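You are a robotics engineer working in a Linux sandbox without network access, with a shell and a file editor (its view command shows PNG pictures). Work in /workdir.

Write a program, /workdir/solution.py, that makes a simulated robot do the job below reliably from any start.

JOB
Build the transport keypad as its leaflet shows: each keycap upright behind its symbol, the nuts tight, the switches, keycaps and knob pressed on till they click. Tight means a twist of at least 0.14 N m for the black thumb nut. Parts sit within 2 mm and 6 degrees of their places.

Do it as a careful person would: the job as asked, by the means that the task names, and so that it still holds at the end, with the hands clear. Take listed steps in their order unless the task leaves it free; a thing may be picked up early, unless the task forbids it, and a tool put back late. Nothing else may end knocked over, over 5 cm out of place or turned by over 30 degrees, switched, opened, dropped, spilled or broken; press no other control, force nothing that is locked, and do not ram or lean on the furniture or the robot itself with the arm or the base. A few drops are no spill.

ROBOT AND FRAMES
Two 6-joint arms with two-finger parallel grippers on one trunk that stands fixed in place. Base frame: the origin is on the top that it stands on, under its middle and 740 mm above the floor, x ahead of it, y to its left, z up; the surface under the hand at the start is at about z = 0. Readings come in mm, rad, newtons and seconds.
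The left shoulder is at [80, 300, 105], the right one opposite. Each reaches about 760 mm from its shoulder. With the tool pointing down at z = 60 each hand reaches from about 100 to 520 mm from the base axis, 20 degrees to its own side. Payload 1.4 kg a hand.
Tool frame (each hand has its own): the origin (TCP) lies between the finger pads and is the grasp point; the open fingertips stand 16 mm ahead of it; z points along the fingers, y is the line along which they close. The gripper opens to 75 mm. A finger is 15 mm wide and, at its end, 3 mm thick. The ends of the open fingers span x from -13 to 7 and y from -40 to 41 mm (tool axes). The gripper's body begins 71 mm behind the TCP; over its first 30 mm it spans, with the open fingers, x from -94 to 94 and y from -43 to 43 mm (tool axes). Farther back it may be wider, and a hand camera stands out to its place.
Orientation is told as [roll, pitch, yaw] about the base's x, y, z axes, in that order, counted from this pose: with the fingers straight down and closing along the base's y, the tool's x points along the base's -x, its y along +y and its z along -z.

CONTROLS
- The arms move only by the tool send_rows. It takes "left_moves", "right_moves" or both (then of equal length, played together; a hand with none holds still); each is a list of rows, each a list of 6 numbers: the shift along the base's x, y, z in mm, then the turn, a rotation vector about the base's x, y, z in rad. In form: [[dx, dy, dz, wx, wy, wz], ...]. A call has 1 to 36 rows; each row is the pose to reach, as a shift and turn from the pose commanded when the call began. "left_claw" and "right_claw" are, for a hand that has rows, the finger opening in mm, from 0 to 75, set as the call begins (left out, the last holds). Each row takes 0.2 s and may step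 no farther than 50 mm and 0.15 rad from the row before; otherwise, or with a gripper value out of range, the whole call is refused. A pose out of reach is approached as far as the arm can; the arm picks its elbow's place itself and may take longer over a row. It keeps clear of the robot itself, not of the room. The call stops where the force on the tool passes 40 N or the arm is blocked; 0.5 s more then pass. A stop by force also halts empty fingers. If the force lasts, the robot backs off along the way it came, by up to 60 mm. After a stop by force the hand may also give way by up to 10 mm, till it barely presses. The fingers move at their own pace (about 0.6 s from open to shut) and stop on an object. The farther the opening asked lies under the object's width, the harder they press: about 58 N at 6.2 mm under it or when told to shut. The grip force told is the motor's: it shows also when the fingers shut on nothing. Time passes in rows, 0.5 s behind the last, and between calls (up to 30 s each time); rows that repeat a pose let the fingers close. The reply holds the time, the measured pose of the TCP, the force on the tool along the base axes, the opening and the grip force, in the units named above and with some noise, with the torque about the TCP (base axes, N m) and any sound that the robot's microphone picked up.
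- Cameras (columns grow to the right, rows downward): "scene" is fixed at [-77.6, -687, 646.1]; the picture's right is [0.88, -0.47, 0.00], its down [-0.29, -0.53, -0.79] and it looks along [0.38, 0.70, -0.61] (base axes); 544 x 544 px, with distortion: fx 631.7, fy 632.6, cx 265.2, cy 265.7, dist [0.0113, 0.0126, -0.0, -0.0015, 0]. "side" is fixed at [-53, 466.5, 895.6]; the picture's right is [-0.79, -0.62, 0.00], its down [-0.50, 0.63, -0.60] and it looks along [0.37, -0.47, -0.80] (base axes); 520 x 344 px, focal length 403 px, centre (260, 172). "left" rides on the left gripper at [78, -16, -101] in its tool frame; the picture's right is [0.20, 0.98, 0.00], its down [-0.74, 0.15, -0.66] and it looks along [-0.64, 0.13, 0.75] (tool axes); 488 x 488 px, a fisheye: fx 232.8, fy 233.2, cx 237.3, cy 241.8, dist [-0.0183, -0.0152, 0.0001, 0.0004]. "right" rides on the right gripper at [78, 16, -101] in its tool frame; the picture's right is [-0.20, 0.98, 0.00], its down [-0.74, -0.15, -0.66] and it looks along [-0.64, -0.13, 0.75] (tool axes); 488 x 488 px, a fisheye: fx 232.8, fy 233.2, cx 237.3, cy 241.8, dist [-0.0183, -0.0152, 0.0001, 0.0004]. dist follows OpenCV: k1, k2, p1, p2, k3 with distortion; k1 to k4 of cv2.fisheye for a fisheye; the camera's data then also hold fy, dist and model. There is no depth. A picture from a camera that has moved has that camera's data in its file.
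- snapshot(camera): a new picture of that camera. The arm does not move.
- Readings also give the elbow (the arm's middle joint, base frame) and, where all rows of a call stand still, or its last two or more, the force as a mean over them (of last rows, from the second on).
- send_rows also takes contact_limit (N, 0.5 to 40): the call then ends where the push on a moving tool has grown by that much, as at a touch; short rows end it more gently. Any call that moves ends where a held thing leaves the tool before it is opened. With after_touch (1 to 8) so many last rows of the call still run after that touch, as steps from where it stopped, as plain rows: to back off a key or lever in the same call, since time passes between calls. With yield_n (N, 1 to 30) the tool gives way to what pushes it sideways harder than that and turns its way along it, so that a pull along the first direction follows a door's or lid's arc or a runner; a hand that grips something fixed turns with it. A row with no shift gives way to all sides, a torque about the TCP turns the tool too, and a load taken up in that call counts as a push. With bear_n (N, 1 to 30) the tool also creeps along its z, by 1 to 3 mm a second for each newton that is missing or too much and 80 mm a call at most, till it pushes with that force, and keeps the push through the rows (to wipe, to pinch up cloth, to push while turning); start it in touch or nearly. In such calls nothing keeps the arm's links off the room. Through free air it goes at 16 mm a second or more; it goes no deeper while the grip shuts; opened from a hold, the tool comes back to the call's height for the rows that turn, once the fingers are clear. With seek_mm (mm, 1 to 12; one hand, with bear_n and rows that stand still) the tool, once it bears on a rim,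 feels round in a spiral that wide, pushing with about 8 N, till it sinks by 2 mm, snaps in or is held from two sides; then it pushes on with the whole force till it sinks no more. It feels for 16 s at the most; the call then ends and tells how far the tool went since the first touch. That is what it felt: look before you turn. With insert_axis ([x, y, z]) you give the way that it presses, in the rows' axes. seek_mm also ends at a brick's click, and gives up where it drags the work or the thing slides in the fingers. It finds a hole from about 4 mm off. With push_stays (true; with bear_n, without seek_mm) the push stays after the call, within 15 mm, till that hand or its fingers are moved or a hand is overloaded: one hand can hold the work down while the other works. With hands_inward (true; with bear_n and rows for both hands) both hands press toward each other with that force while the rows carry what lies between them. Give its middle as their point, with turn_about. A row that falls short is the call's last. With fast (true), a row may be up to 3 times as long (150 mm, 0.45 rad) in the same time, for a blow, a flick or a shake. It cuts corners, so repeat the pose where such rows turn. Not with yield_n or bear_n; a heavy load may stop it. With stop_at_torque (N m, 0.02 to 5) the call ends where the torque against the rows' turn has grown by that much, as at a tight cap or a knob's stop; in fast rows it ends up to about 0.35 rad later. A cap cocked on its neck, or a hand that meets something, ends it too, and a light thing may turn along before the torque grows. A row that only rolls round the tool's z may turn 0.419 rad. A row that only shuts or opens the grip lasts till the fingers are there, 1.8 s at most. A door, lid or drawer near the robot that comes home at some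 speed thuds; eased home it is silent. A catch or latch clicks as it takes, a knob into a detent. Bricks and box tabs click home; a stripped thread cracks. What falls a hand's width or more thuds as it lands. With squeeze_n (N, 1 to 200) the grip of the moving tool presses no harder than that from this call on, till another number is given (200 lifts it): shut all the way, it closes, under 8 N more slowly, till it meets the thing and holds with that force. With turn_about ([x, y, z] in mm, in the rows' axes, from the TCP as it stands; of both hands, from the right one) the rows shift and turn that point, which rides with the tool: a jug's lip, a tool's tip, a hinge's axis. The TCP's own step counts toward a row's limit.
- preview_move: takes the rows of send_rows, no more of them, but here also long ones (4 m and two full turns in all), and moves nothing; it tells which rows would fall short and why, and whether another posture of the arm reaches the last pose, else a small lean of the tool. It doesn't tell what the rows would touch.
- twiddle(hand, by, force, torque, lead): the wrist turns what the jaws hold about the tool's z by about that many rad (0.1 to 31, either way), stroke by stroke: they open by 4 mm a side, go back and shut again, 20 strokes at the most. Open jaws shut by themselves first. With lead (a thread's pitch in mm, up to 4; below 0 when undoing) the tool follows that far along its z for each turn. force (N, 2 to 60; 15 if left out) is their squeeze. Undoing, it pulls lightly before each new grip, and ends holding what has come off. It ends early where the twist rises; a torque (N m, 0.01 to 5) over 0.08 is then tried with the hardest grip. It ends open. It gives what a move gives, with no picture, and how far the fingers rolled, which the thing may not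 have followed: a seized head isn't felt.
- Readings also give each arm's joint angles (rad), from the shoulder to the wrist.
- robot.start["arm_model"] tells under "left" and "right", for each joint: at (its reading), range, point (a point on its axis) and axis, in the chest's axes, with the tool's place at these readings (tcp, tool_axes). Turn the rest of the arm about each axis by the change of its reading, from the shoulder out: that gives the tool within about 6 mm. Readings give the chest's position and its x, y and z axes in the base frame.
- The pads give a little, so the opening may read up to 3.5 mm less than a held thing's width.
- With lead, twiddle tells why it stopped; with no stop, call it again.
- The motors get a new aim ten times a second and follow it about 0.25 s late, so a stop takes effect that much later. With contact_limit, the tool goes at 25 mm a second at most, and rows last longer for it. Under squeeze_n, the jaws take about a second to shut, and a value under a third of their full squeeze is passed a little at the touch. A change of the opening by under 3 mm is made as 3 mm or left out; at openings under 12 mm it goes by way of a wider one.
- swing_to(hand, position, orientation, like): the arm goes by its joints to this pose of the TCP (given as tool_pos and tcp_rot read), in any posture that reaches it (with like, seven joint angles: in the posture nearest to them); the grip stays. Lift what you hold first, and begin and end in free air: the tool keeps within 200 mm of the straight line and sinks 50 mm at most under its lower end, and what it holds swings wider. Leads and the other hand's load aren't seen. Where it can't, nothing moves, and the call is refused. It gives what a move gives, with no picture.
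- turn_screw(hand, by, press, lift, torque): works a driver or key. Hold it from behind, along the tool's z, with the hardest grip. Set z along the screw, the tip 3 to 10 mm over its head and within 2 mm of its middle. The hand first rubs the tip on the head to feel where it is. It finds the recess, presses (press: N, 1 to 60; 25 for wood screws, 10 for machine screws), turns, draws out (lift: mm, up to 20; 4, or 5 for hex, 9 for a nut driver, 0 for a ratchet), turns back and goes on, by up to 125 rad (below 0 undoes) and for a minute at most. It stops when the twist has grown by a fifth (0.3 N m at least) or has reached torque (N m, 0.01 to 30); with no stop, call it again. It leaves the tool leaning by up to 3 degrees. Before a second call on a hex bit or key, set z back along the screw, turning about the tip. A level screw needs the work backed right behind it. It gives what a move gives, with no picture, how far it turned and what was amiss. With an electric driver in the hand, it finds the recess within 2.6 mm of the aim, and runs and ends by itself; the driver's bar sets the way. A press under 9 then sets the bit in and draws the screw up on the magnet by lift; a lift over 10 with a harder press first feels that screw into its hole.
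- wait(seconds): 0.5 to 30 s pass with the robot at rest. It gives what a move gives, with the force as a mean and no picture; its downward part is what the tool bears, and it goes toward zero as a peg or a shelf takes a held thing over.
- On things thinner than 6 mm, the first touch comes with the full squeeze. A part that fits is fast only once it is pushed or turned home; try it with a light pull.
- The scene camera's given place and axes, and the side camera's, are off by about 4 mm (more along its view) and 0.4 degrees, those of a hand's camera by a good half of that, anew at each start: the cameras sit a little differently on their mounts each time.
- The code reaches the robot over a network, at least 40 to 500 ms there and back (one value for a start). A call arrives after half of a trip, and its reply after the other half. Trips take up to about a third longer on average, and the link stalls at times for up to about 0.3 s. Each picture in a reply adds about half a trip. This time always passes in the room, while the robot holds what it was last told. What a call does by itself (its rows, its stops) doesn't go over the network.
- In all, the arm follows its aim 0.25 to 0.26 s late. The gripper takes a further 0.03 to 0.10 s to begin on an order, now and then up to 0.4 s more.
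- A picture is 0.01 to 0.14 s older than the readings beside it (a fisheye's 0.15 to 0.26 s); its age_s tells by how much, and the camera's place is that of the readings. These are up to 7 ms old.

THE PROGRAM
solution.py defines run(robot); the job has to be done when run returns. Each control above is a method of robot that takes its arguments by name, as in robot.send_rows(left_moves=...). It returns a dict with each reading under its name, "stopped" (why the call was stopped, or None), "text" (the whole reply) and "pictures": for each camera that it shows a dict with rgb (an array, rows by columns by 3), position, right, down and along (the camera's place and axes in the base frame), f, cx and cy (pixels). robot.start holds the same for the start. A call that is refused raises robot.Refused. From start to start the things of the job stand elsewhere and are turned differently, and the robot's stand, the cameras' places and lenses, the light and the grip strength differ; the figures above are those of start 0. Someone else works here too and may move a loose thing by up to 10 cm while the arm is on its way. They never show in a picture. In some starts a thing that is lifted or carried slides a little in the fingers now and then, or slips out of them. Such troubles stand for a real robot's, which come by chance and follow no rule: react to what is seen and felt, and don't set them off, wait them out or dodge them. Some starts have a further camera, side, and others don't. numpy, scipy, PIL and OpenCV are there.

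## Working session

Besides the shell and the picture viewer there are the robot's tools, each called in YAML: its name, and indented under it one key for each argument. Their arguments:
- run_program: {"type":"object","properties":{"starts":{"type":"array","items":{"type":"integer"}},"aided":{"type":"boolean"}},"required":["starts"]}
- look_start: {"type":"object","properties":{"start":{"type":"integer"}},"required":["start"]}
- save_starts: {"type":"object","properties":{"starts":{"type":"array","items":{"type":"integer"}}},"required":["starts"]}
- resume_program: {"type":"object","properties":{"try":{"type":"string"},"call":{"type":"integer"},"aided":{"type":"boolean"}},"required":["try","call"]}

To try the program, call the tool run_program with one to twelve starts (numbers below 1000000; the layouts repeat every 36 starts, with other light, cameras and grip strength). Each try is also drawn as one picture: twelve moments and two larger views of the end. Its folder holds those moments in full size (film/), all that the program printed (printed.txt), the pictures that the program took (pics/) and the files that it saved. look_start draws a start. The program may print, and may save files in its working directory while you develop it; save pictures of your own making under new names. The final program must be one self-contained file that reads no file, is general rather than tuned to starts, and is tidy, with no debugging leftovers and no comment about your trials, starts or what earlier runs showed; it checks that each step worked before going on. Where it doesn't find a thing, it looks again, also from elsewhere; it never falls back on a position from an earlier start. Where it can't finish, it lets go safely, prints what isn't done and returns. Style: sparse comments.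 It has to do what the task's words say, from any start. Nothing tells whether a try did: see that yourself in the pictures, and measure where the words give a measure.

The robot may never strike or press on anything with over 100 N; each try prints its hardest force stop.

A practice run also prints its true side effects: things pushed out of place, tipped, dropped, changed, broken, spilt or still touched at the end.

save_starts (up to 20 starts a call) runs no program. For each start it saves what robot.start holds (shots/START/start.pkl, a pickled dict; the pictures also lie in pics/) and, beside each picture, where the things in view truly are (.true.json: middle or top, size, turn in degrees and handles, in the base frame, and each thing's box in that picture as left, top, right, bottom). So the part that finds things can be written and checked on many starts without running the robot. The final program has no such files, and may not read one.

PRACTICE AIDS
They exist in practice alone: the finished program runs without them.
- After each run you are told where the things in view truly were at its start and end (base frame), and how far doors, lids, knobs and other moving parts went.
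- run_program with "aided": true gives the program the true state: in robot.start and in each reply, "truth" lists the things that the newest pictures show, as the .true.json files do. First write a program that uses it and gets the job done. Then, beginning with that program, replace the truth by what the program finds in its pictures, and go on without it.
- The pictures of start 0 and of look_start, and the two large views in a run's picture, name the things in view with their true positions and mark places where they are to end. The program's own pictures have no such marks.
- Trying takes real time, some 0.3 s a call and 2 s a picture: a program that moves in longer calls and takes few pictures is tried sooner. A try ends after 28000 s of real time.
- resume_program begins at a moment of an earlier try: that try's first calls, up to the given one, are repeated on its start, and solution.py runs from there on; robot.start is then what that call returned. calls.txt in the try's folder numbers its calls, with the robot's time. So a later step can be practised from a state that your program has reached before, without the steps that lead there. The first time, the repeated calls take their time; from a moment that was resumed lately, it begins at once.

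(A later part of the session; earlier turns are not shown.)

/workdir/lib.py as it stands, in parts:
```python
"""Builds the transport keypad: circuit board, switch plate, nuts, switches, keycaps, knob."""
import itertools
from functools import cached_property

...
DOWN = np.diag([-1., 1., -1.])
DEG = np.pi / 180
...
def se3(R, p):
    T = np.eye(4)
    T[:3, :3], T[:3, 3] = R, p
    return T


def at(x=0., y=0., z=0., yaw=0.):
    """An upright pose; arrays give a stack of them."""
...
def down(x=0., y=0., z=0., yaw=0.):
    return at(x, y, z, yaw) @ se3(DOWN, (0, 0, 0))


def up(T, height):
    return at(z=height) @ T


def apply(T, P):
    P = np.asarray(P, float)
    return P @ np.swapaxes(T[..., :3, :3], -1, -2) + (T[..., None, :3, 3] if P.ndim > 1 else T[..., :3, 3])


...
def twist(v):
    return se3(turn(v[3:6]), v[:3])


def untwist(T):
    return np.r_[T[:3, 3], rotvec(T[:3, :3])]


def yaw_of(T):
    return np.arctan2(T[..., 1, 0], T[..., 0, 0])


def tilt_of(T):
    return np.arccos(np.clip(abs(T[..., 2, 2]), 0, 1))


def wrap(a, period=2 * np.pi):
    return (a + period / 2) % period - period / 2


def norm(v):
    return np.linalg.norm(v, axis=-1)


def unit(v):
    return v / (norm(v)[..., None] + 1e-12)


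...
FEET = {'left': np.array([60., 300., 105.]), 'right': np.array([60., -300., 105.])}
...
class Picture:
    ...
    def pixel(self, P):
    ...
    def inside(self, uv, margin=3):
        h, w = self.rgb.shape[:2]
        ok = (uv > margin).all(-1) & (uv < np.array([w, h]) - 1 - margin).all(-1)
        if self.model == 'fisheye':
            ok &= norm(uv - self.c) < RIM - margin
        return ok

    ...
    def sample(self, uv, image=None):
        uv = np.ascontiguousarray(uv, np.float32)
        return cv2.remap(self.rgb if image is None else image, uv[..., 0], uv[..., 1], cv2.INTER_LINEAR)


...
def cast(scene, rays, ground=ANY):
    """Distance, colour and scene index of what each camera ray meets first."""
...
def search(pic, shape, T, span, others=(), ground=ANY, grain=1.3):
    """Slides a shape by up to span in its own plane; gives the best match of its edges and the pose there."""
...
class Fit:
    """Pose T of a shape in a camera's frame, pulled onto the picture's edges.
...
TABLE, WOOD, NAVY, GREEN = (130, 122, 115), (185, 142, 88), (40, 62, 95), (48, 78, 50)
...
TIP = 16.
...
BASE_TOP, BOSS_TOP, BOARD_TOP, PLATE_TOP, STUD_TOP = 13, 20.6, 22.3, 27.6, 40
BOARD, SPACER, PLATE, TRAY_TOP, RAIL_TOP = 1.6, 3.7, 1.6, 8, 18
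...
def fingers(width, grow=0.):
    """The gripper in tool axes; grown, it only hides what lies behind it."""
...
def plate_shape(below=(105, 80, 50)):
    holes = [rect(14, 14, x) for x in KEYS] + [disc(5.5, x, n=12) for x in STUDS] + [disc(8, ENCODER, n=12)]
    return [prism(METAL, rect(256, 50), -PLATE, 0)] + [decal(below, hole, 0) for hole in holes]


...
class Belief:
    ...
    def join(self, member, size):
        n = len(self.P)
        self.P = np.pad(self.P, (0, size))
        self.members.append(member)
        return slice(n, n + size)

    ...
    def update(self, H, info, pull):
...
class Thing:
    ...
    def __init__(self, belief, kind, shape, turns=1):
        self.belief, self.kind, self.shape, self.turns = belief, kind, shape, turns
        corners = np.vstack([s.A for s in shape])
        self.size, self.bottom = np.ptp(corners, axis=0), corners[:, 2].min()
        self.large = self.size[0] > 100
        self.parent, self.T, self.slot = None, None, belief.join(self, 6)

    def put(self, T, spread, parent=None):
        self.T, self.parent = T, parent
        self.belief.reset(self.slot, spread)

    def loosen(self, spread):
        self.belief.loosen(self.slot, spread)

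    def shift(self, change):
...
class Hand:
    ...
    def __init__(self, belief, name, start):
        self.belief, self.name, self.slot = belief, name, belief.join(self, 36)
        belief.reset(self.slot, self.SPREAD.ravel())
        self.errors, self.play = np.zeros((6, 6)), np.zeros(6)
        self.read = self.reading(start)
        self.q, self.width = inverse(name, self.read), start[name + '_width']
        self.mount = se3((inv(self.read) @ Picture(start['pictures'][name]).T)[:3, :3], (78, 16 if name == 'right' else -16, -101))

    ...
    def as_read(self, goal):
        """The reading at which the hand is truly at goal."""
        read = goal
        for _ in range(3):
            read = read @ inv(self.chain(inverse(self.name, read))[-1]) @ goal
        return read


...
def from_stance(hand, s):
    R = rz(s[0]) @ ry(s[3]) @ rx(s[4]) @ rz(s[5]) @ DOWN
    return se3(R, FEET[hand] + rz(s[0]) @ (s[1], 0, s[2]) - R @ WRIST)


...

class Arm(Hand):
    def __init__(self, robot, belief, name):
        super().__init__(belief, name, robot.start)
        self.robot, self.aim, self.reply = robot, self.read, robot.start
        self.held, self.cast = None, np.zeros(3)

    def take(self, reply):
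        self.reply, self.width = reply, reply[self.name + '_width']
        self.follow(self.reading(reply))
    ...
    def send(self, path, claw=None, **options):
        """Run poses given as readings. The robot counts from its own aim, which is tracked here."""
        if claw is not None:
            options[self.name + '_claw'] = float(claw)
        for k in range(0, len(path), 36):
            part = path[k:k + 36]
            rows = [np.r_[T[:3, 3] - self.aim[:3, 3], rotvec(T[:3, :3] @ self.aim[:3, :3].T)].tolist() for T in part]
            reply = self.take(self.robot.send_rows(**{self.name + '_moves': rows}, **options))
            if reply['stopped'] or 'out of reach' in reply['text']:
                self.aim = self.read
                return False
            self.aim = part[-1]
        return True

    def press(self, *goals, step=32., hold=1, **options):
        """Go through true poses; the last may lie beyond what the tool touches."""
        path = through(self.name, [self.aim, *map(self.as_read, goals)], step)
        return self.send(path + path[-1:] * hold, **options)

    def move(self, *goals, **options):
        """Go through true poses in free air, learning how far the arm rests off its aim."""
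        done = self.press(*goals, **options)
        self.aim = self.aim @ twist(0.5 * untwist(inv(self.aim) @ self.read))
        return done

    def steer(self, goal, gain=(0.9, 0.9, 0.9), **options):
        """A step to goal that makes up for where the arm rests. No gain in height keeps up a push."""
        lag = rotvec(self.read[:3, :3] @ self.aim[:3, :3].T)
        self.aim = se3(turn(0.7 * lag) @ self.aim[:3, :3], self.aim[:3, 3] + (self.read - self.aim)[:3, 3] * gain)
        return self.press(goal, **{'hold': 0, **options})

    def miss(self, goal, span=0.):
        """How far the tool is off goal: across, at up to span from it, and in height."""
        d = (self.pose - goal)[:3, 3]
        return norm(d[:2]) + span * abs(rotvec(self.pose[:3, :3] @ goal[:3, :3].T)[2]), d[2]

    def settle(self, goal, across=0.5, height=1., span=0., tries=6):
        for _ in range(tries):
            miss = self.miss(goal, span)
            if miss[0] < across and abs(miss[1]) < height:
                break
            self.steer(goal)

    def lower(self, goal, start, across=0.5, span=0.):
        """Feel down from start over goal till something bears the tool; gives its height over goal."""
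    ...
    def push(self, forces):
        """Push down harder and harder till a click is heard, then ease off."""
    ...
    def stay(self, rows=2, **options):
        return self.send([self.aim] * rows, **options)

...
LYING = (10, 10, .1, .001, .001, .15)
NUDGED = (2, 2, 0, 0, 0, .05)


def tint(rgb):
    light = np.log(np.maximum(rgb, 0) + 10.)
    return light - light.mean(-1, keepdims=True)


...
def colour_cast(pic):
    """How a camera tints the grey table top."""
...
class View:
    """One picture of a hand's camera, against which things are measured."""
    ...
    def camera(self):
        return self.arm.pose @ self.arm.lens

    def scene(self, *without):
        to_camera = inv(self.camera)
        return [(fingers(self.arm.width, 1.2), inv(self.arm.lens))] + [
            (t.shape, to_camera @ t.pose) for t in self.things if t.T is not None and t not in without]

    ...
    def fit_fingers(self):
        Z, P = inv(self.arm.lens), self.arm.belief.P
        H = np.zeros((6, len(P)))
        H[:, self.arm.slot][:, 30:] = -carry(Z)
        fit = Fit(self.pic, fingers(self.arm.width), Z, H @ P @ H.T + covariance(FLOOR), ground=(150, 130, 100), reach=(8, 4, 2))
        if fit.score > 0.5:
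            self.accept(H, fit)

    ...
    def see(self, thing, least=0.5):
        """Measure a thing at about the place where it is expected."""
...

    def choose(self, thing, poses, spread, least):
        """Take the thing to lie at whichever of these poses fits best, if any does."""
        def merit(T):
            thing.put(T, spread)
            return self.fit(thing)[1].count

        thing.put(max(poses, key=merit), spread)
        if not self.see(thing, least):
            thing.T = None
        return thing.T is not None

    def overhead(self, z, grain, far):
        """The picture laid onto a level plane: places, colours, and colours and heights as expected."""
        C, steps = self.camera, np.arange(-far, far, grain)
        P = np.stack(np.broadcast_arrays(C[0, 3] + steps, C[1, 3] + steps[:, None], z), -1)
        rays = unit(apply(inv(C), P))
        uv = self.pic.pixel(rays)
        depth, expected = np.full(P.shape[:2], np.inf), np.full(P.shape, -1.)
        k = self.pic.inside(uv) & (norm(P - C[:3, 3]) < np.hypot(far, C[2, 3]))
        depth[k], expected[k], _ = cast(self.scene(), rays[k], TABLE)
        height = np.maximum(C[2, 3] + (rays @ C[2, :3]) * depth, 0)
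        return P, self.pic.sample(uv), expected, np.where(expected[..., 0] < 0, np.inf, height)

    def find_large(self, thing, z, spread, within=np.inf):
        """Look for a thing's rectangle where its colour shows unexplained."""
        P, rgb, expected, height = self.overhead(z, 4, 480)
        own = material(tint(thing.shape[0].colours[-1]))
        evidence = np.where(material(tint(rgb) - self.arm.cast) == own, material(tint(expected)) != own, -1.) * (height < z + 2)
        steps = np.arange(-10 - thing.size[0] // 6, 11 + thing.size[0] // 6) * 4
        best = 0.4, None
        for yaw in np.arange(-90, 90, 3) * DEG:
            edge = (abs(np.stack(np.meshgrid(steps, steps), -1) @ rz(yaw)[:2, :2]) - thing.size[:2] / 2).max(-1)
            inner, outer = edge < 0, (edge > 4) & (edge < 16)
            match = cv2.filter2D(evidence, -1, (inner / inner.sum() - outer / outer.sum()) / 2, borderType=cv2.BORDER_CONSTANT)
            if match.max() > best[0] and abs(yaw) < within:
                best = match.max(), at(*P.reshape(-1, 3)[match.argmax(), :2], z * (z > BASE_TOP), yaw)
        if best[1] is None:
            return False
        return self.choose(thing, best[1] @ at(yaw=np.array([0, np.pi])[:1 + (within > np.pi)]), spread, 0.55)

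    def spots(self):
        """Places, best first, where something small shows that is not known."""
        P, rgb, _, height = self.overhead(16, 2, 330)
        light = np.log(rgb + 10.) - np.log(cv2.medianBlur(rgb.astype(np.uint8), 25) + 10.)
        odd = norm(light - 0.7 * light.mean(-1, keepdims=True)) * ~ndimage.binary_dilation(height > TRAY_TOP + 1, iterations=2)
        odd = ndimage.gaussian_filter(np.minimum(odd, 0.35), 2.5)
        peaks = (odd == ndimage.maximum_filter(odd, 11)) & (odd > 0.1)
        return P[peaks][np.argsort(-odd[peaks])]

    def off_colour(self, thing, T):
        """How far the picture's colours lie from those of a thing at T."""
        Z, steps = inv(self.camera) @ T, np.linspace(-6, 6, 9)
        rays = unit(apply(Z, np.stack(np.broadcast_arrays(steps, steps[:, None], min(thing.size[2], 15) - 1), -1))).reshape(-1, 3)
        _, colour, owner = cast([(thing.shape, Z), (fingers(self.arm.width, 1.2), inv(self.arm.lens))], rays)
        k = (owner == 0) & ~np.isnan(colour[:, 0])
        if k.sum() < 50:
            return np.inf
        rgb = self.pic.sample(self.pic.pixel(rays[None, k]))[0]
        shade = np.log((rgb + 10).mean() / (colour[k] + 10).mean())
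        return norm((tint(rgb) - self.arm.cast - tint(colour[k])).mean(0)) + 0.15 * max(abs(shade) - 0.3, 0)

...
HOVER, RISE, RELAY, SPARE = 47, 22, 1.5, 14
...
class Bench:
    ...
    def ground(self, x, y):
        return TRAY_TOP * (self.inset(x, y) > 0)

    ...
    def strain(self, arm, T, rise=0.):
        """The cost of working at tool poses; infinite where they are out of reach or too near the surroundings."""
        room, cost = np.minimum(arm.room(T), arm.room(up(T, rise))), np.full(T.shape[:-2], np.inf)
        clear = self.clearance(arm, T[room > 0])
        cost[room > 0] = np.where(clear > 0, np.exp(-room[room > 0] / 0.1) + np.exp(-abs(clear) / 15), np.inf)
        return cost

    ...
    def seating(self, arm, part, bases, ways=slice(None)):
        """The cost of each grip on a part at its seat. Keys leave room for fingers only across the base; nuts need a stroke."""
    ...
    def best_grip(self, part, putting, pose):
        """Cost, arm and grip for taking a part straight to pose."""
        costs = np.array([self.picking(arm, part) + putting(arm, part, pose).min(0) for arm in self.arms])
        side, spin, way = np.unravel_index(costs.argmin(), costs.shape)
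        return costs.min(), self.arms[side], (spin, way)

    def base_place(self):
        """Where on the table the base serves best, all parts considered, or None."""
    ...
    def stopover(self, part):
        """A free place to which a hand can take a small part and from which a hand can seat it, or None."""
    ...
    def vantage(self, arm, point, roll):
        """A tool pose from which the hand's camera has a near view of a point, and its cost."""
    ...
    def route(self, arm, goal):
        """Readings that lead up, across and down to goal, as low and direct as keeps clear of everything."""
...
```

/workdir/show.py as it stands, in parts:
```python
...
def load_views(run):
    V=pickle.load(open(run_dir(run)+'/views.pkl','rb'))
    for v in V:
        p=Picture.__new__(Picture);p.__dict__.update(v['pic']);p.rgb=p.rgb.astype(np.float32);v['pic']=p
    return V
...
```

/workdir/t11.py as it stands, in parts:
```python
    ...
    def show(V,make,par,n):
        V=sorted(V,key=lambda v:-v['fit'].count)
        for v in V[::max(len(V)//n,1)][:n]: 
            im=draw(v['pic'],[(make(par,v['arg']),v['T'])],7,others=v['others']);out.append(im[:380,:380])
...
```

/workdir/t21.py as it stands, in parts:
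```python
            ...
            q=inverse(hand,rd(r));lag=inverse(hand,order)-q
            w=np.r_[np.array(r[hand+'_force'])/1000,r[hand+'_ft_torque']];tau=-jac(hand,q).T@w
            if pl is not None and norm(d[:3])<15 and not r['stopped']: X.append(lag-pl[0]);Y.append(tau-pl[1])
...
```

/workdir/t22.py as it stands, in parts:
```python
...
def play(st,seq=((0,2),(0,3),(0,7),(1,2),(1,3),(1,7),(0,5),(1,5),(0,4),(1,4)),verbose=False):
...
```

```bash
cd /workdir && cat > src/i_job.py <<'E'

# ---------------------------------------------------------------- the job

class Job(Bench):
    def __init__(self, robot):
        super().__init__(robot)
        self.working = None

    def park(self, arm):
        self.travel(arm, from_stance(arm.name, np.array([0, 260, 190, 0, 0, 0])))

    def travel(self, arm, goal, **options):
        if self.working not in (None, arm):
            self.park(self.working)
        self.working = arm
        path = self.route(arm, goal)
        if not arm.send(path + path[-1:] * 2, **options):
            raise Setback('the way was blocked')
        arm.trim()

    def visit(self, point, roll=0., arms=None):
        """A near view of a point."""
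        (cost, goal), arm = min(((self.vantage(arm, np.asarray(point, float), roll), arm) for arm in arms or self.arms),
                                key=lambda o: o[0][0] - 0.5 * (o[1] is self.working))
        if np.isinf(cost):
            raise Setback('no view of the place')
        self.travel(arm, goal, claw=75)
        return View(arm, self.things)

    def look(self, arm, *wanted):
        """Measure the wanted things along with the nearest large one."""
        view = View(arm, self.things)
        others = [t for t in (*self.trays, self.base) if t.T is not None and t not in wanted]
        others.sort(key=lambda t: norm((t.pose - arm.pose)[:2, 3]))
        if not any(t.large and t is not arm.held for t in wanted):
            view.see(others[0])
        return view, [view.see(t) for t in wanted]

    def scan(self, view, parts):
        """Check what is known in a view, and look for those of parts that are missing."""
        for thing in self.things:
            if thing.T is not None and thing.large and view.covers(thing):
                view.see(thing)
        for part in parts:
            if part.T is None and part.large:
                view.find_large(part, *LARGE[part.kind])
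            elif part.T is not None and not part.parent and view.covers(part):
                view.confirm(part)
        if any(part.T is None and not part.large for part in parts):
            view.find_small(self.small, parts, self.ground)

    def survey(self):
        for arm, tray in zip(self.arms, self.trays):
            View(arm, self.things, Picture(arm.reply['pictures'][arm.name])).fit_fingers()
            side = np.sign(FEET[arm.name][1])
            for swing in (max(side * arm.q[0], 0.15), -0.3, -0.95):
                arm.move(from_stance(arm.name, np.array([side * swing, 260, 210, 0, 0, 0])), hold=2)
                view = View(arm, self.things)
                arm.cast = colour_cast(view.pic)
                if tray.T is None:
                    view.find_large(tray, TRAY_TOP, LYING, 0.7)
                self.scan(view, [self.base] * (tray.T is not None))
            arm.move(from_stance(arm.name, np.array([0, 260, 190, 0, 0, 0])))
        if any(tray.T is None for tray in self.trays):
            raise Stuck('the trays are not to be seen')
        kits = [self.board, self.plate, *self.switches], [*self.nuts, *self.caps, self.knob]
        for arm, tray, kit in list(zip(self.arms, self.trays, kits))[::-1]:
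            for x, y, roll in ((60, 55, 0), (60, -55, -0.6), (-70, -50, -0.9), (-70, 50, 0.9)):
                self.scan(self.visit(apply(tray.T, (x, y, TRAY_TOP)), roll, [arm]), kit)
        for part in (self.board, self.base):
            for x, roll in ((-40, 0.5), (40, -0.5)):
                if part.T is not None:
                    self.scan(self.visit(apply(part.T, (x, 0, 10)), roll), [part, self.plate])

    def find(self, part):
        """Search round where a part was last, then all over the work place."""
        points = [apply(t.T, (x, y, TRAY_TOP)) for t in self.trays for x in (-80, 70) for y in (-75, 75)]
        middle = np.mean(points, 0)
        points += [middle + (x, y, 0) for x in (-130, 0, 110) for y in (-70, 70)]
        near = part.last if part.last is not None else self.trays[part not in self.switches and not part.large].T[:3, 3]
        points.sort(key=lambda p: norm(p - near))
        points = [near + (x, y, 0) for x, y in ((0, 0), (70, 0), (-60, 0), (0, 90), (0, -90))] + points
        for k, point in enumerate(points):
            with contextlib.suppress(Setback):
                self.scan(self.visit((*point[:2], 12), 0.6 * (k % 3 - 1)), [p for p in (self.base, *self.parts) if not p.done])
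            if part.T is not None:
                return
        raise Stuck(f'the {part.kind} is not to be found')

    def pick(self, arm, part, grip):
        width, planned = part.widths[grip[1]], part.pose
        self.travel(arm, up(planned @ part.grips[grip], RISE), claw=width + SPARE)
        view, _ = self.look(arm)
        if not view.confirm(part):
            raise Setback(f'the {part.kind} is not where it was')
        change = untwist(inv(planned) @ part.pose)
        if norm(change[:3]) > 8 or norm(change[3:]) > 0.15:
            raise Setback(f'the {part.kind} lies otherwise than thought')
        arm.move(up(part.pose @ part.grips[grip], 8), step=10, hold=2)
        View(arm, self.things).see(part)
        goal, error = part.pose @ part.grips[grip], 0.
        if not part.large:
            tips = part.grips[grip][2, 3] - TIP
            error = arm.lower(up(goal, -tips), tips + 2, 1)
            note('touch', part.kind, error)
            if abs(error) > 4:
                raise Setback('something is in the way of the fingers')
            goal = up(goal, error)
        arm.settle(goal, 1.2 if part.large else 0.7, 0.7)
        across, high = arm.miss(goal)
        if across > 3 or high > 2.5:
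            raise Setback('something is in the way of the fingers')
        arm.stay(6, claw=0, squeeze_n=part.squeeze)
        if not -3.5 < arm.width - width < 1.3:
            arm.stay(3, claw=width + SPARE)
            raise Setback(f'the {part.kind} is not held right')
        slip = untwist(inv(goal) @ arm.pose) * (1, 0, 1, 0, 1, 0)
        arm.hold(part, inv(part.grips[grip] @ twist(slip)), (1, 1, 1, .04, .03, .02) if part.large else (.5, .5, .5, .01, .01, .01))

    def release(self, arm, T, spread, parent=None):
        """Let go of the held part, now at T on parent, and back off to see it."""
        part = arm.held
        arm.steer(arm.pose)
        arm.held = None
        part.put(T, spread, parent)
        arm.stay(4, claw=min(arm.width + SPARE, 75))
        arm.move(up(arm.pose, RISE), step=15, hold=2)

    def set_down(self, arm, place):
        part = arm.held
        self.travel(arm, up(place, 20) @ inv(part.T))
        if abs(arm.lower(place @ inv(part.T), 5, 2)) > 5:
            raise Setback('the place is not free')
        self.release(arm, at(*part.pose[:2, 3], place[2, 3], yaw_of(part.pose)), (2, 2, .1, .001, .001, .05))
        if not self.look(arm, part)[1][0]:
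            part.lose()
            raise Setback(f'the {part.kind} did not stay')

    def move_to(self, part, place):
        cost, arm, grip = self.best_grip(part, self.placing, place) if place is not None else (np.inf, None, None)
        if np.isinf(cost):
            raise Setback(f'no way to move the {part.kind}')
        self.pick(arm, part, grip)
        self.set_down(arm, place)

    def set_base(self):
        """Put the base where both hands reach it."""
        for part in (self.board, self.plate):
            if part.T is None:
                with contextlib.suppress(Stuck):
                    self.find(part)
        self.move_to(self.base, self.base_place())

    def fit_on(self, part):
        """Take a part, by way of a stopover if no hand can bring it straight, and fit it to its seat."""
        if not any(arm.held for arm in self.arms):
            for _ in range(2):
                cost, arm, grip = self.best_grip(part, self.seating, self.base.pose)
                if np.isfinite(cost):
                    break
                if part is self.board:
                    self.set_base()
                else:
                    self.move_to(part, None if part.large else self.stopover(part))
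            else:
                raise Setback(f'no hand can bring the {part.kind}')
            self.pick(arm, part, grip)
        arm = self.working
        way = abs(part.grips - inv(part.T)).sum((-1, -2)).min(0).argmin()
        tool = part.grips[self.seating(arm, part, self.base.pose)[:, way].argmin(), way]
        seat = part.seat @ min(part.spins, key=lambda S: abs(S @ inv(part.T) - tool).sum())
        goal = lambda: part.home.pose @ seat @ inv(part.T)
        self.travel(arm, up(goal(), part.hover))
        for shift in ((0, 0), (0, 0), (.8, 0), (-.8, 0), (0, .8), (0, -.8)):
            self.aim_up(arm, part, goal)
            height = arm.lower(at(*shift) @ goal(), part.entry + 2.5, 0.8 if part.large else 0.5, 115 * part.large)
            note('lowered', part.kind, height, untwist(inv(part.home.pose @ seat) @ part.pose))
            if part.large and height < 2.5 or part.kind == 'nut' and height < part.entry - 3:
                break
            if not part.large and part.kind != 'nut' and arm.push((8, 13, 18, 24, 30)):
                note('clicked', part.kind, untwist(inv(part.home.pose @ seat) @ part.pose))
                break
            arm.steer(up(arm.pose, 3))
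            arm.move(up(goal(), part.hover), step=10, hold=2)
        else:
            raise Setback(f'the {part.kind} does not go on')
        if part.kind == 'nut':
            return self.screw(arm, part)
        self.release(arm, seat, (.4, .4, .2, .002, .002, .003) if part.large else (.3, .3, 1, .005, .005, .02), part.home)
        self.base.loosen(SHOVED)
        if part is self.plate:
            part.shape = plate_shape((55, 52, 35))
        seen = self.look(arm, self.base, part)[1][1]
        note('seated', part.kind, seen, untwist(inv(seat) @ part.T))
        if part.large and not seen:
            part.lose()
            raise Setback(f'the {part.kind} is not on its seat')

    def aim_up(self, arm, part, goal):
        """Measure the held part and its seat till both agree with what is expected."""
        self.base.loosen(SHOVED)
        for spread in (0.3, 3):
            part.loosen(spread * np.array([1, 1, 1, .02, .02, .02]))
            view, seen = self.look(arm, *dict.fromkeys([self.base, part.home, part]))
            if not seen[0]:
                self.base.loosen((8, 8, 0, 0, 0, .05))
            across = arm.miss(goal())[0]
            if across > 4:
                arm.move(up(goal(), part.hover), hold=2)
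            elif seen[0] and seen[-1]:
                return

    def screw(self, arm, nut):
        """Run a nut down its stud stroke by stroke, till it lies on the plate and takes the twist."""
        tips = nut.grips[0, 0, 2, 3]
        tool = lambda yaw, z: down(*apply(self.base.pose @ nut.seat, (0, 0, z + tips)), yaw)
        height = arm.miss(tool(0, 0))[1]
        for _ in range(36):
            now = arm.q[0] + wrap(yaw_of(arm.pose @ down()) - arm.q[0])
            yaws = now + np.arange(-40, 41) * 0.1
            free = np.isfinite(self.strain(arm, tool(yaws, height), 4)) & (abs(yaws - arm.q[0]) < 2.2)
            free[40] = True
            runs = ndimage.label(free)[0]
            first, last = yaws[runs == runs[40]][[-1, 0]]
            arm.steer(tool(now, height - 4))
            turned = arm.send([arm.as_read(tool(yaw, height - 4)) for yaw in np.linspace(now, last, int((now - last) / 0.125) + 2)[1:]],
                              stop_at_torque=0.2)
            now = arm.q[0] + wrap(yaw_of(arm.pose @ down()) - arm.q[0])
            height = arm.miss(tool(0, 0))[1]
            twist_now = 0
            if not turned:
                arm.stay(3)
                arm.send([arm.as_read(tool(now - a, height - 4)) for a in (.02, .04, .06, .06, .06, .06)])
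                twist_now = arm.reply[arm.name + '_ft_torque'][2]
            note('stroke', turned, height, twist_now)
            arm.steer(arm.pose)
            if arm.held:
                arm.held = None
                nut.put(up(nut.seat, height), (.2, .2, 1.5, .005, .005, .001), self.base)
            arm.stay(3, claw=38)
            arm.send([arm.as_read(tool(yaw, height)) for yaw in np.r_[np.linspace(now, first, int((first - now) / 0.26) + 2)[1:], first, first]], fast=True)
            nut.loosen((0, 0, 1, 0, 0, 0))
            self.base.loosen((1.5, 1.5, 0, 0, 0, .015))
            self.look(arm, self.base, self.plate, nut)
            height = nut.T[2, 3] - PLATE_TOP
            note('nut', height, untwist(self.base.pose))
            if twist_now > 0.18 and height < 1.5:
                arm.move(up(arm.pose, RISE), step=15)
                return
            arm.settle(tool(first, height), 0.7, 1)
            arm.stay(5, claw=0, squeeze_n=14)
        raise Stuck('the nut does not get tight')

    def persist(self, part, step):
        """Try a step again and again, finding its part anew where that has gone."""
        for _ in range(8):
            try:
                if part.T is None:
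                    self.find(part)
                step()
                return
            except Setback as trouble:
                print(f'{trouble}; trying again')
                self.working.move(up(self.working.pose, 15), step=10)
        raise Stuck(f'the {part.kind} could not be fitted')

    def build(self):
        self.survey()
        self.persist(self.base, self.set_base)
        for part in self.parts:
            self.persist(part, lambda: self.fit_on(part))
            part.done = True
        self.park(self.working)
E
python3 - <<'E'
p='/workdir/src/f_arm.py';s=open(p).read()
s=s.replace('''class Arm(Hand):''','''class Setback(Exception):
    """A step went wrong and may be tried again."""


class Stuck(Exception):
    """The job can't go on."""


class Arm(Hand):''')
s=s.replace("self.held, self.cast = None, np.zeros(3)","self.held, self.grasp, self.cast = None, 0., np.zeros(3)")
s=s.replace('''            if reply['stopped'] or 'out of reach' in reply['text']:
                self.aim = self.read
                return False
            self.aim = part[-1]
        return True
''','''            done = not reply['stopped'] and 'out of reach' not in reply['text']
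            self.aim = part[-1] if done else self.read
            if self.held and self.width < self.grasp - 5:
                lost, self.held = self.held, None
                lost.lose()
                raise Setback(f'the {lost.kind} slipped out')
            if not done:
                return False
        return True

    def hold(self, part, T, spread):
        self.held, self.grasp = part, self.width
        part.put(T, spread, self)
''')
s=s.replace('''        """Go through true poses in free air, learning how far the arm rests off its aim."""
        done = self.press(*goals, **options)
        self.aim = self.aim @ twist(0.5 * untwist(inv(self.aim) @ self.read))
        return done
''','''        done = self.press(*goals, **options)
        self.trim()
        return done

    def trim(self):
        """In free air, learn how far the arm rests off its aim."""
        self.aim = self.aim @ twist(0.5 * untwist(inv(self.aim) @ self.read))
''')
open(p,'w').write(s)
p='/workdir/src/e_map.py';s=open(p).read()
s=s.replace("""        self.parent, self.T, self.slot = None, None, belief.join(self, 6)
""","""        self.parent, self.T, self.last, self.slot = None, None, None, belief.join(self, 6)
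""")
s=s.replace("""    def loosen(self, spread):
        self.belief.loosen(self.slot, spread)
""","""    def lose(self):
        self.last, self.T, self.parent = self.pose[:3, 3], None, None

    def loosen(self, spread):
        self.belief.loosen(self.slot, spread)
""")
open(p,'w').write(s)
p='/workdir/src/a_geo.py';s=open(p).read()
s=s.replace("import itertools\n","import contextlib\nimport itertools\n")
open(p,'w').write(s)

p='/workdir/src/g_see.py';s=open(p).read()
s=s.replace("""NUDGED = (2, 2, 0, 0, 0, .05)
""","""NUDGED, SHOVED = (2, 2, 0, 0, 0, .05), (.4, .4, 0, 0, 0, .004)
LARGE = {'base': (BASE_TOP, LYING), 'board': (18, (10, 10, 8, .2, .12, .1)), 'plate': (RAIL_TOP + PLATE, (10, 10, .3, .004, .004, .1))}
NEAR = 240
""")
a=s.index("    def choose(self");b=s.index("    def overhead")
s=s[:a]+'''    def covers(self, thing):
        """Whether enough of a thing shows near by to judge it."""
        x, y = np.meshgrid(*[np.linspace(-0.4, 0.4, 5) * side for side in thing.size[:2]])
        P = apply(inv(self.camera) @ thing.pose, np.stack([x, y, 0 * x + 8 * (not thing.large)], -1).reshape(-1, 3))
        hidden = cast(self.scene(thing), unit(P))[0] < norm(P) - 15
        shows = self.pic.inside(self.pic.pixel(P), 10) & ~hidden & (norm(P) < NEAR + 110 * thing.large)
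        return shows.mean() > (0.5 if thing.large else 0.9)

    def trial(self, thing, T, spread):
        """The best fit of a thing near T, apart from what is believed about it."""
        Z, others = inv(self.camera) @ T, self.scene(thing)
        start = search(self.pic, thing.shape, Z, 12 if thing.large else 6, others, TABLE)[1]
        reaches = [(3, 2, 2), (12, 8, 5, 3, 2)][:1 + thing.large]
        return max((Fit(self.pic, thing.shape, Z, spread, others, TABLE, reach, start) for reach in reaches), key=lambda f: f.count)

    def rivals(self, thing, T):
        """Poses in which a large thing looks much as it does at T."""
        shifts = np.arange(-2, 3) * 23 if thing.kind == 'plate' else [0]
        return [T @ at(x, yaw=yaw) for x in sorted(shifts, key=abs) for yaw in (0, np.pi)]

    def confirm(self, part):
        """See a loose part, making sure of its kind and of which way round it lies; it is lost if it isn't there."""
        if part.large:
            poses, spread = self.rivals(part, part.T), LARGE[part.kind][1]
            merits = np.array([self.trial(part, T, np.array(spread) / 3).count for T in poses])
            merits[0] *= 1.02
        else:
            fitted = self.camera @ self.trial(part, part.T, (3, 3, 1, .01, .01, .1)).T
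            turns, spread = at(yaw=np.arange(max(4 // part.turns, 1)) * np.pi / 2), LYING
            poses, merits = part.T @ turns, -np.array([self.unlike(part, T) for T in fitted @ turns])
            note('unlike', part.kind, -merits)
        if merits.argmax():
            part.put(poses[merits.argmax()], spread)
        if (part.large or merits.max() > -0.5) and self.see(part):
            return True
        part.lose()
        return False

'''+s[b:]
s=s.replace("""        return self.choose(thing, best[1] @ at(yaw=np.array([0, np.pi])[:1 + (within > np.pi)]), spread, 0.55)
""","""        poses = self.rivals(thing, best[1]) if thing.kind in LARGE else [best[1]]
        thing.put(max(poses, key=lambda T: self.trial(thing, T, spread).count), spread)
        if not self.see(thing, 0.55):
            thing.T = None
""").replace("""        if best[1] is None:
            return False
""","""        if best[1] is None:
            return
""")
s=s.replace("self.overhead(16, 2, 330)","self.overhead(16, 2, 220)")
s=s.replace("""(odd > 0.1)
""","""(odd > 0.1) & (norm(P - self.camera[:3, 3]) < NEAR)
""")
a=s.index("    def off_colour")
s=s[:a]+'''    def unlike(self, thing, T, blur=0.):
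        """How far the picture's colours lie from those of a small thing at T."""
        Z, steps = inv(self.camera) @ T, np.linspace(-7, 7, 19)
        rays = unit(apply(Z, np.stack(np.broadcast_arrays(steps, steps[:, None], min(thing.size[2], 15) - 1), -1)))
        _, colour, owner = cast([(thing.shape, Z), (fingers(self.arm.width, 1.2), inv(self.arm.lens))], rays.reshape(-1, 3))
        k = ((owner == 0) & ~np.isnan(colour[:, 0])).reshape(rays.shape[:2])
        if k.mean() < 0.6:
            return np.inf
        sharp = norm(Z[:3, 3]) / 200
        soft = lambda rgb, sigma: ndimage.gaussian_filter(np.where(k[..., None], rgb, 0), (sigma, sigma, 0))[k] / \\
            ndimage.gaussian_filter(k * 1., sigma)[k, None]
        seen, meant = soft(self.pic.sample(self.pic.pixel(rays)), blur), soft(colour.reshape(rays.shape), np.hypot(sharp, blur))
        light = np.log((seen + 20).mean(1) / (meant + 20).mean(1))
        hue = norm(tint(seen) - self.arm.cast - tint(meant)).mean()
        return hue + 0.5 * light.std() + 0.2 * max(abs(light.mean()) - 0.3, 0)

    def find_small(self, parts, wanted, ground):
        """Try each kind of part on every unexplained spot."""
        kinds = {part.kind: part for part in parts}.values()
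        for x, y, _ in self.spots()[:14]:
            if all(part.T is not None for part in wanted):
                break
            T, guesses, others = at(x, y, ground(x, y)), [], self.scene()
            rough = [self.unlike(part, T, 6) for part in kinds]
            for part in (p for p, o in zip(kinds, rough) if o < min(min(rough) + 0.15, 0.5)):
                yaws = np.arange(0, np.pi / 2 - 0.01, np.pi / 8)[:1 if part.turns > 4 else 4]
                Z = max((search(self.pic, part.shape, Z, 6, others, TABLE) for Z in inv(self.camera) @ T @ at(yaw=yaws)), key=lambda m: m[0])[1]
                fit = Fit(self.pic, part.shape, Z, (3, 3, 1, .01, .01, .2), others, TABLE, (3, 2, 2))
                for pose in self.camera @ fit.T @ at(yaw=np.arange(max(4 // part.turns, 1)) * np.pi / 2):
                    guesses.append((0.3 * fit.score - self.unlike(part, pose), part.kind, at(*pose[:2, 3], T[2, 3], yaw_of(pose))))
            merit, kind, T = max(guesses, key=lambda g: g[0], default=(-1, None, None))
            missing = [part for part in wanted if part.kind == kind and part.T is None]
            note('spot', round(x), round(y), kind, merit)
            if missing and merit > -0.2:
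                missing[0].put(T, LYING)
                if not self.see(missing[0]):
                    missing[0].T = None
'''
open(p,'w').write(s)
E
cat > src/a_zdev.py <<'E'


def note(*words):
    pass
E
cat > rig.py <<'E'
# development harness: logging, overlays, checkpoints
import os
os.environ['OMP_NUM_THREADS']=os.environ['OPENBLAS_NUM_THREADS']='1'
import sys,pickle,time,traceback;sys.path.insert(0,'/workdir')
import lib
from lib import *
cv2.setNumThreads(1)
D6=np.array([1,1,1,1/DEG,1/DEG,1/DEG])
np.set_printoptions(precision=2,suppress=True,linewidth=220)
class Tap:
    def __init__(s,robot): s.r=robot;s.start=robot.start;s.n=0;s.Refused=robot.Refused;s.log=[('start',{},robot.start)];s.f=open('out.txt','w');s.t=0
    def __getattr__(s,k):
        def call(**kw):
            r=getattr(s.r,k)(**kw);s.n+=1;s.log.append((k,kw,{a:b for a,b in r.items() if a!='pictures'}));s.t=r.get('time',s.t);return r
        return call
    def say(s,*a): print('[%d t%.0f]'%(s.n,s.t),*['%.2f'%x if isinstance(x,float) else x*D6 if isinstance(x,np.ndarray) and x.shape==(6,) else x for x in a],file=s.f,flush=True)
TAP=None
def say(*a): TAP.say(*a)
def extra(r): return [l for l in r['text'].split('\n') if not l.startswith(('left_','right_','time','chest','right joints','left joints'))]
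def hook():
    fit=View.fit;init=View.__init__;see=View.see
    def init2(s,arm,things,pic=None):
        init(s,arm,things,pic);s.drawn=[];s.n=TAP.n
        s.rec=dict(n=s.n,q=arm.q.copy(),play=arm.play.copy(),width=arm.width,name=arm.name,read=arm.read,drawn=s.drawn,pic={k:v for k,v in s.pic.__dict__.items() if k!='rgb'},lens=arm.lens,C=s.camera,cast=arm.cast,all=[],held=arm.held and arm.held.kind)
        s.rec['png']=cv2.imencode('.png',s.pic.rgb.astype(np.uint8))[1];VIEWS.append(s.rec)
    def fit2(s,th):
        t0=time.process_time();H,f=fit(s,th);Z=inv(s.camera)@th.pose
        say('  fit',th.kind,'%.2f %d s%d'%(f.score,f.count,f.surprise),untwist(inv(Z)@f.T),'sd',np.sqrt(np.diag(H@s.arm.belief.P@H.T))[:3],'%.2fs'%(time.process_time()-t0))
        s.drawn.append((th.kind,f.T,f.score,f.count));s.rec.update(lens=s.arm.lens,C=s.camera,cast=s.arm.cast,all=[(t.kind,inv(s.camera)@t.pose) for t in s.things if t.T is not None])
        return H,f
    View.fit=fit2;View.__init__=init2
    lib.note=lambda *a:say('#',*a)
def tap(robot):
    global TAP
    TAP=Tap(robot)
    take=Arm.take
    def take2(s,r):
        take(s,r);P=s.pose;k,kw,_=TAP.log[-1]
        o={a.split('_')[-1]:round(b,1) for a,b in kw.items() if 'moves' not in a};n=len(kw.get(s.name+'_moves',[]))
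        say(s.name[0],n,o or '',P[:3,3].round(1),'y%.1f t%.1f'%(yaw_of(P@se3(DOWN,(0,0,0)))/DEG,tilt_of(P)/DEG),'F',np.round(r.get(s.name+'_mean force',r[s.name+'_force']),1),'Tz',r[s.name+'_ft_torque'][2],'w',s.width,r[s.name+'_grip_force'],*extra(r));return r
    Arm.take=take2;hook()
    lib.print=lambda *a:say('!!',*a)
    for name in('pick','set_down','fit_on','find','screw','set_base','move_to'):
        def wrap_(f,name=name):
            def g(s,*a,**k):
                say('==',name,*[getattr(x,'kind',getattr(x,'name',untwist(x) if isinstance(x,np.ndarray) else x)) for x in a],'cpu%.0f'%time.process_time());return f(s,*a,**k)
            return g
        setattr(Job,name,wrap_(getattr(Job,name)))
    return TAP
VIEWS=[]
def finish(job=None):
    if job:
        for t in job.things: say('END',t.kind,None if t.T is None else untwist(t.pose),getattr(t,'done',''))
    say('cpu%.0f'%time.process_time())
    pickle.dump(VIEWS,open('views.pkl','wb'))
    pickle.dump(TAP.log,open('calls.pkl','wb'))
def save(name,job):
    for a in job.arms: a.robot=None
    pickle.dump(job,open(name+'.pkl','wb'));say('CHECKPOINT',name)
    for a in job.arms: a.robot=TAP
def load(path):
    job=pickle.load(open(path,'rb'))
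    for a in job.arms: a.robot=TAP
    return job
def dev(robot,body):
    robot=tap(robot);job=None
    try: job=Job(robot);body(job)
    except Exception: say('CRASH',traceback.format_exc());print(traceback.format_exc()[-300:])
    finally: finish(job)
E
python3 - <<'E'
p='/workdir/show.py';s=open(p).read()
s=s.replace("p.rgb=p.rgb.astype(np.float32)","p.rgb=cv2.imdecode(v['png'],1).astype(np.float32)")
open(p,'w').write(s)
E
python3 build.py
cat > solution.py <<'E'
import sys; sys.path.insert(0,'/workdir')
from rig import *
def body(job):
    job.survey()
    X=job.base_place();say('place',None if X is None else untwist(X))
def run(robot): dev(robot,body)
E
python3 -c "import solution"
```

```text
(no output)
```

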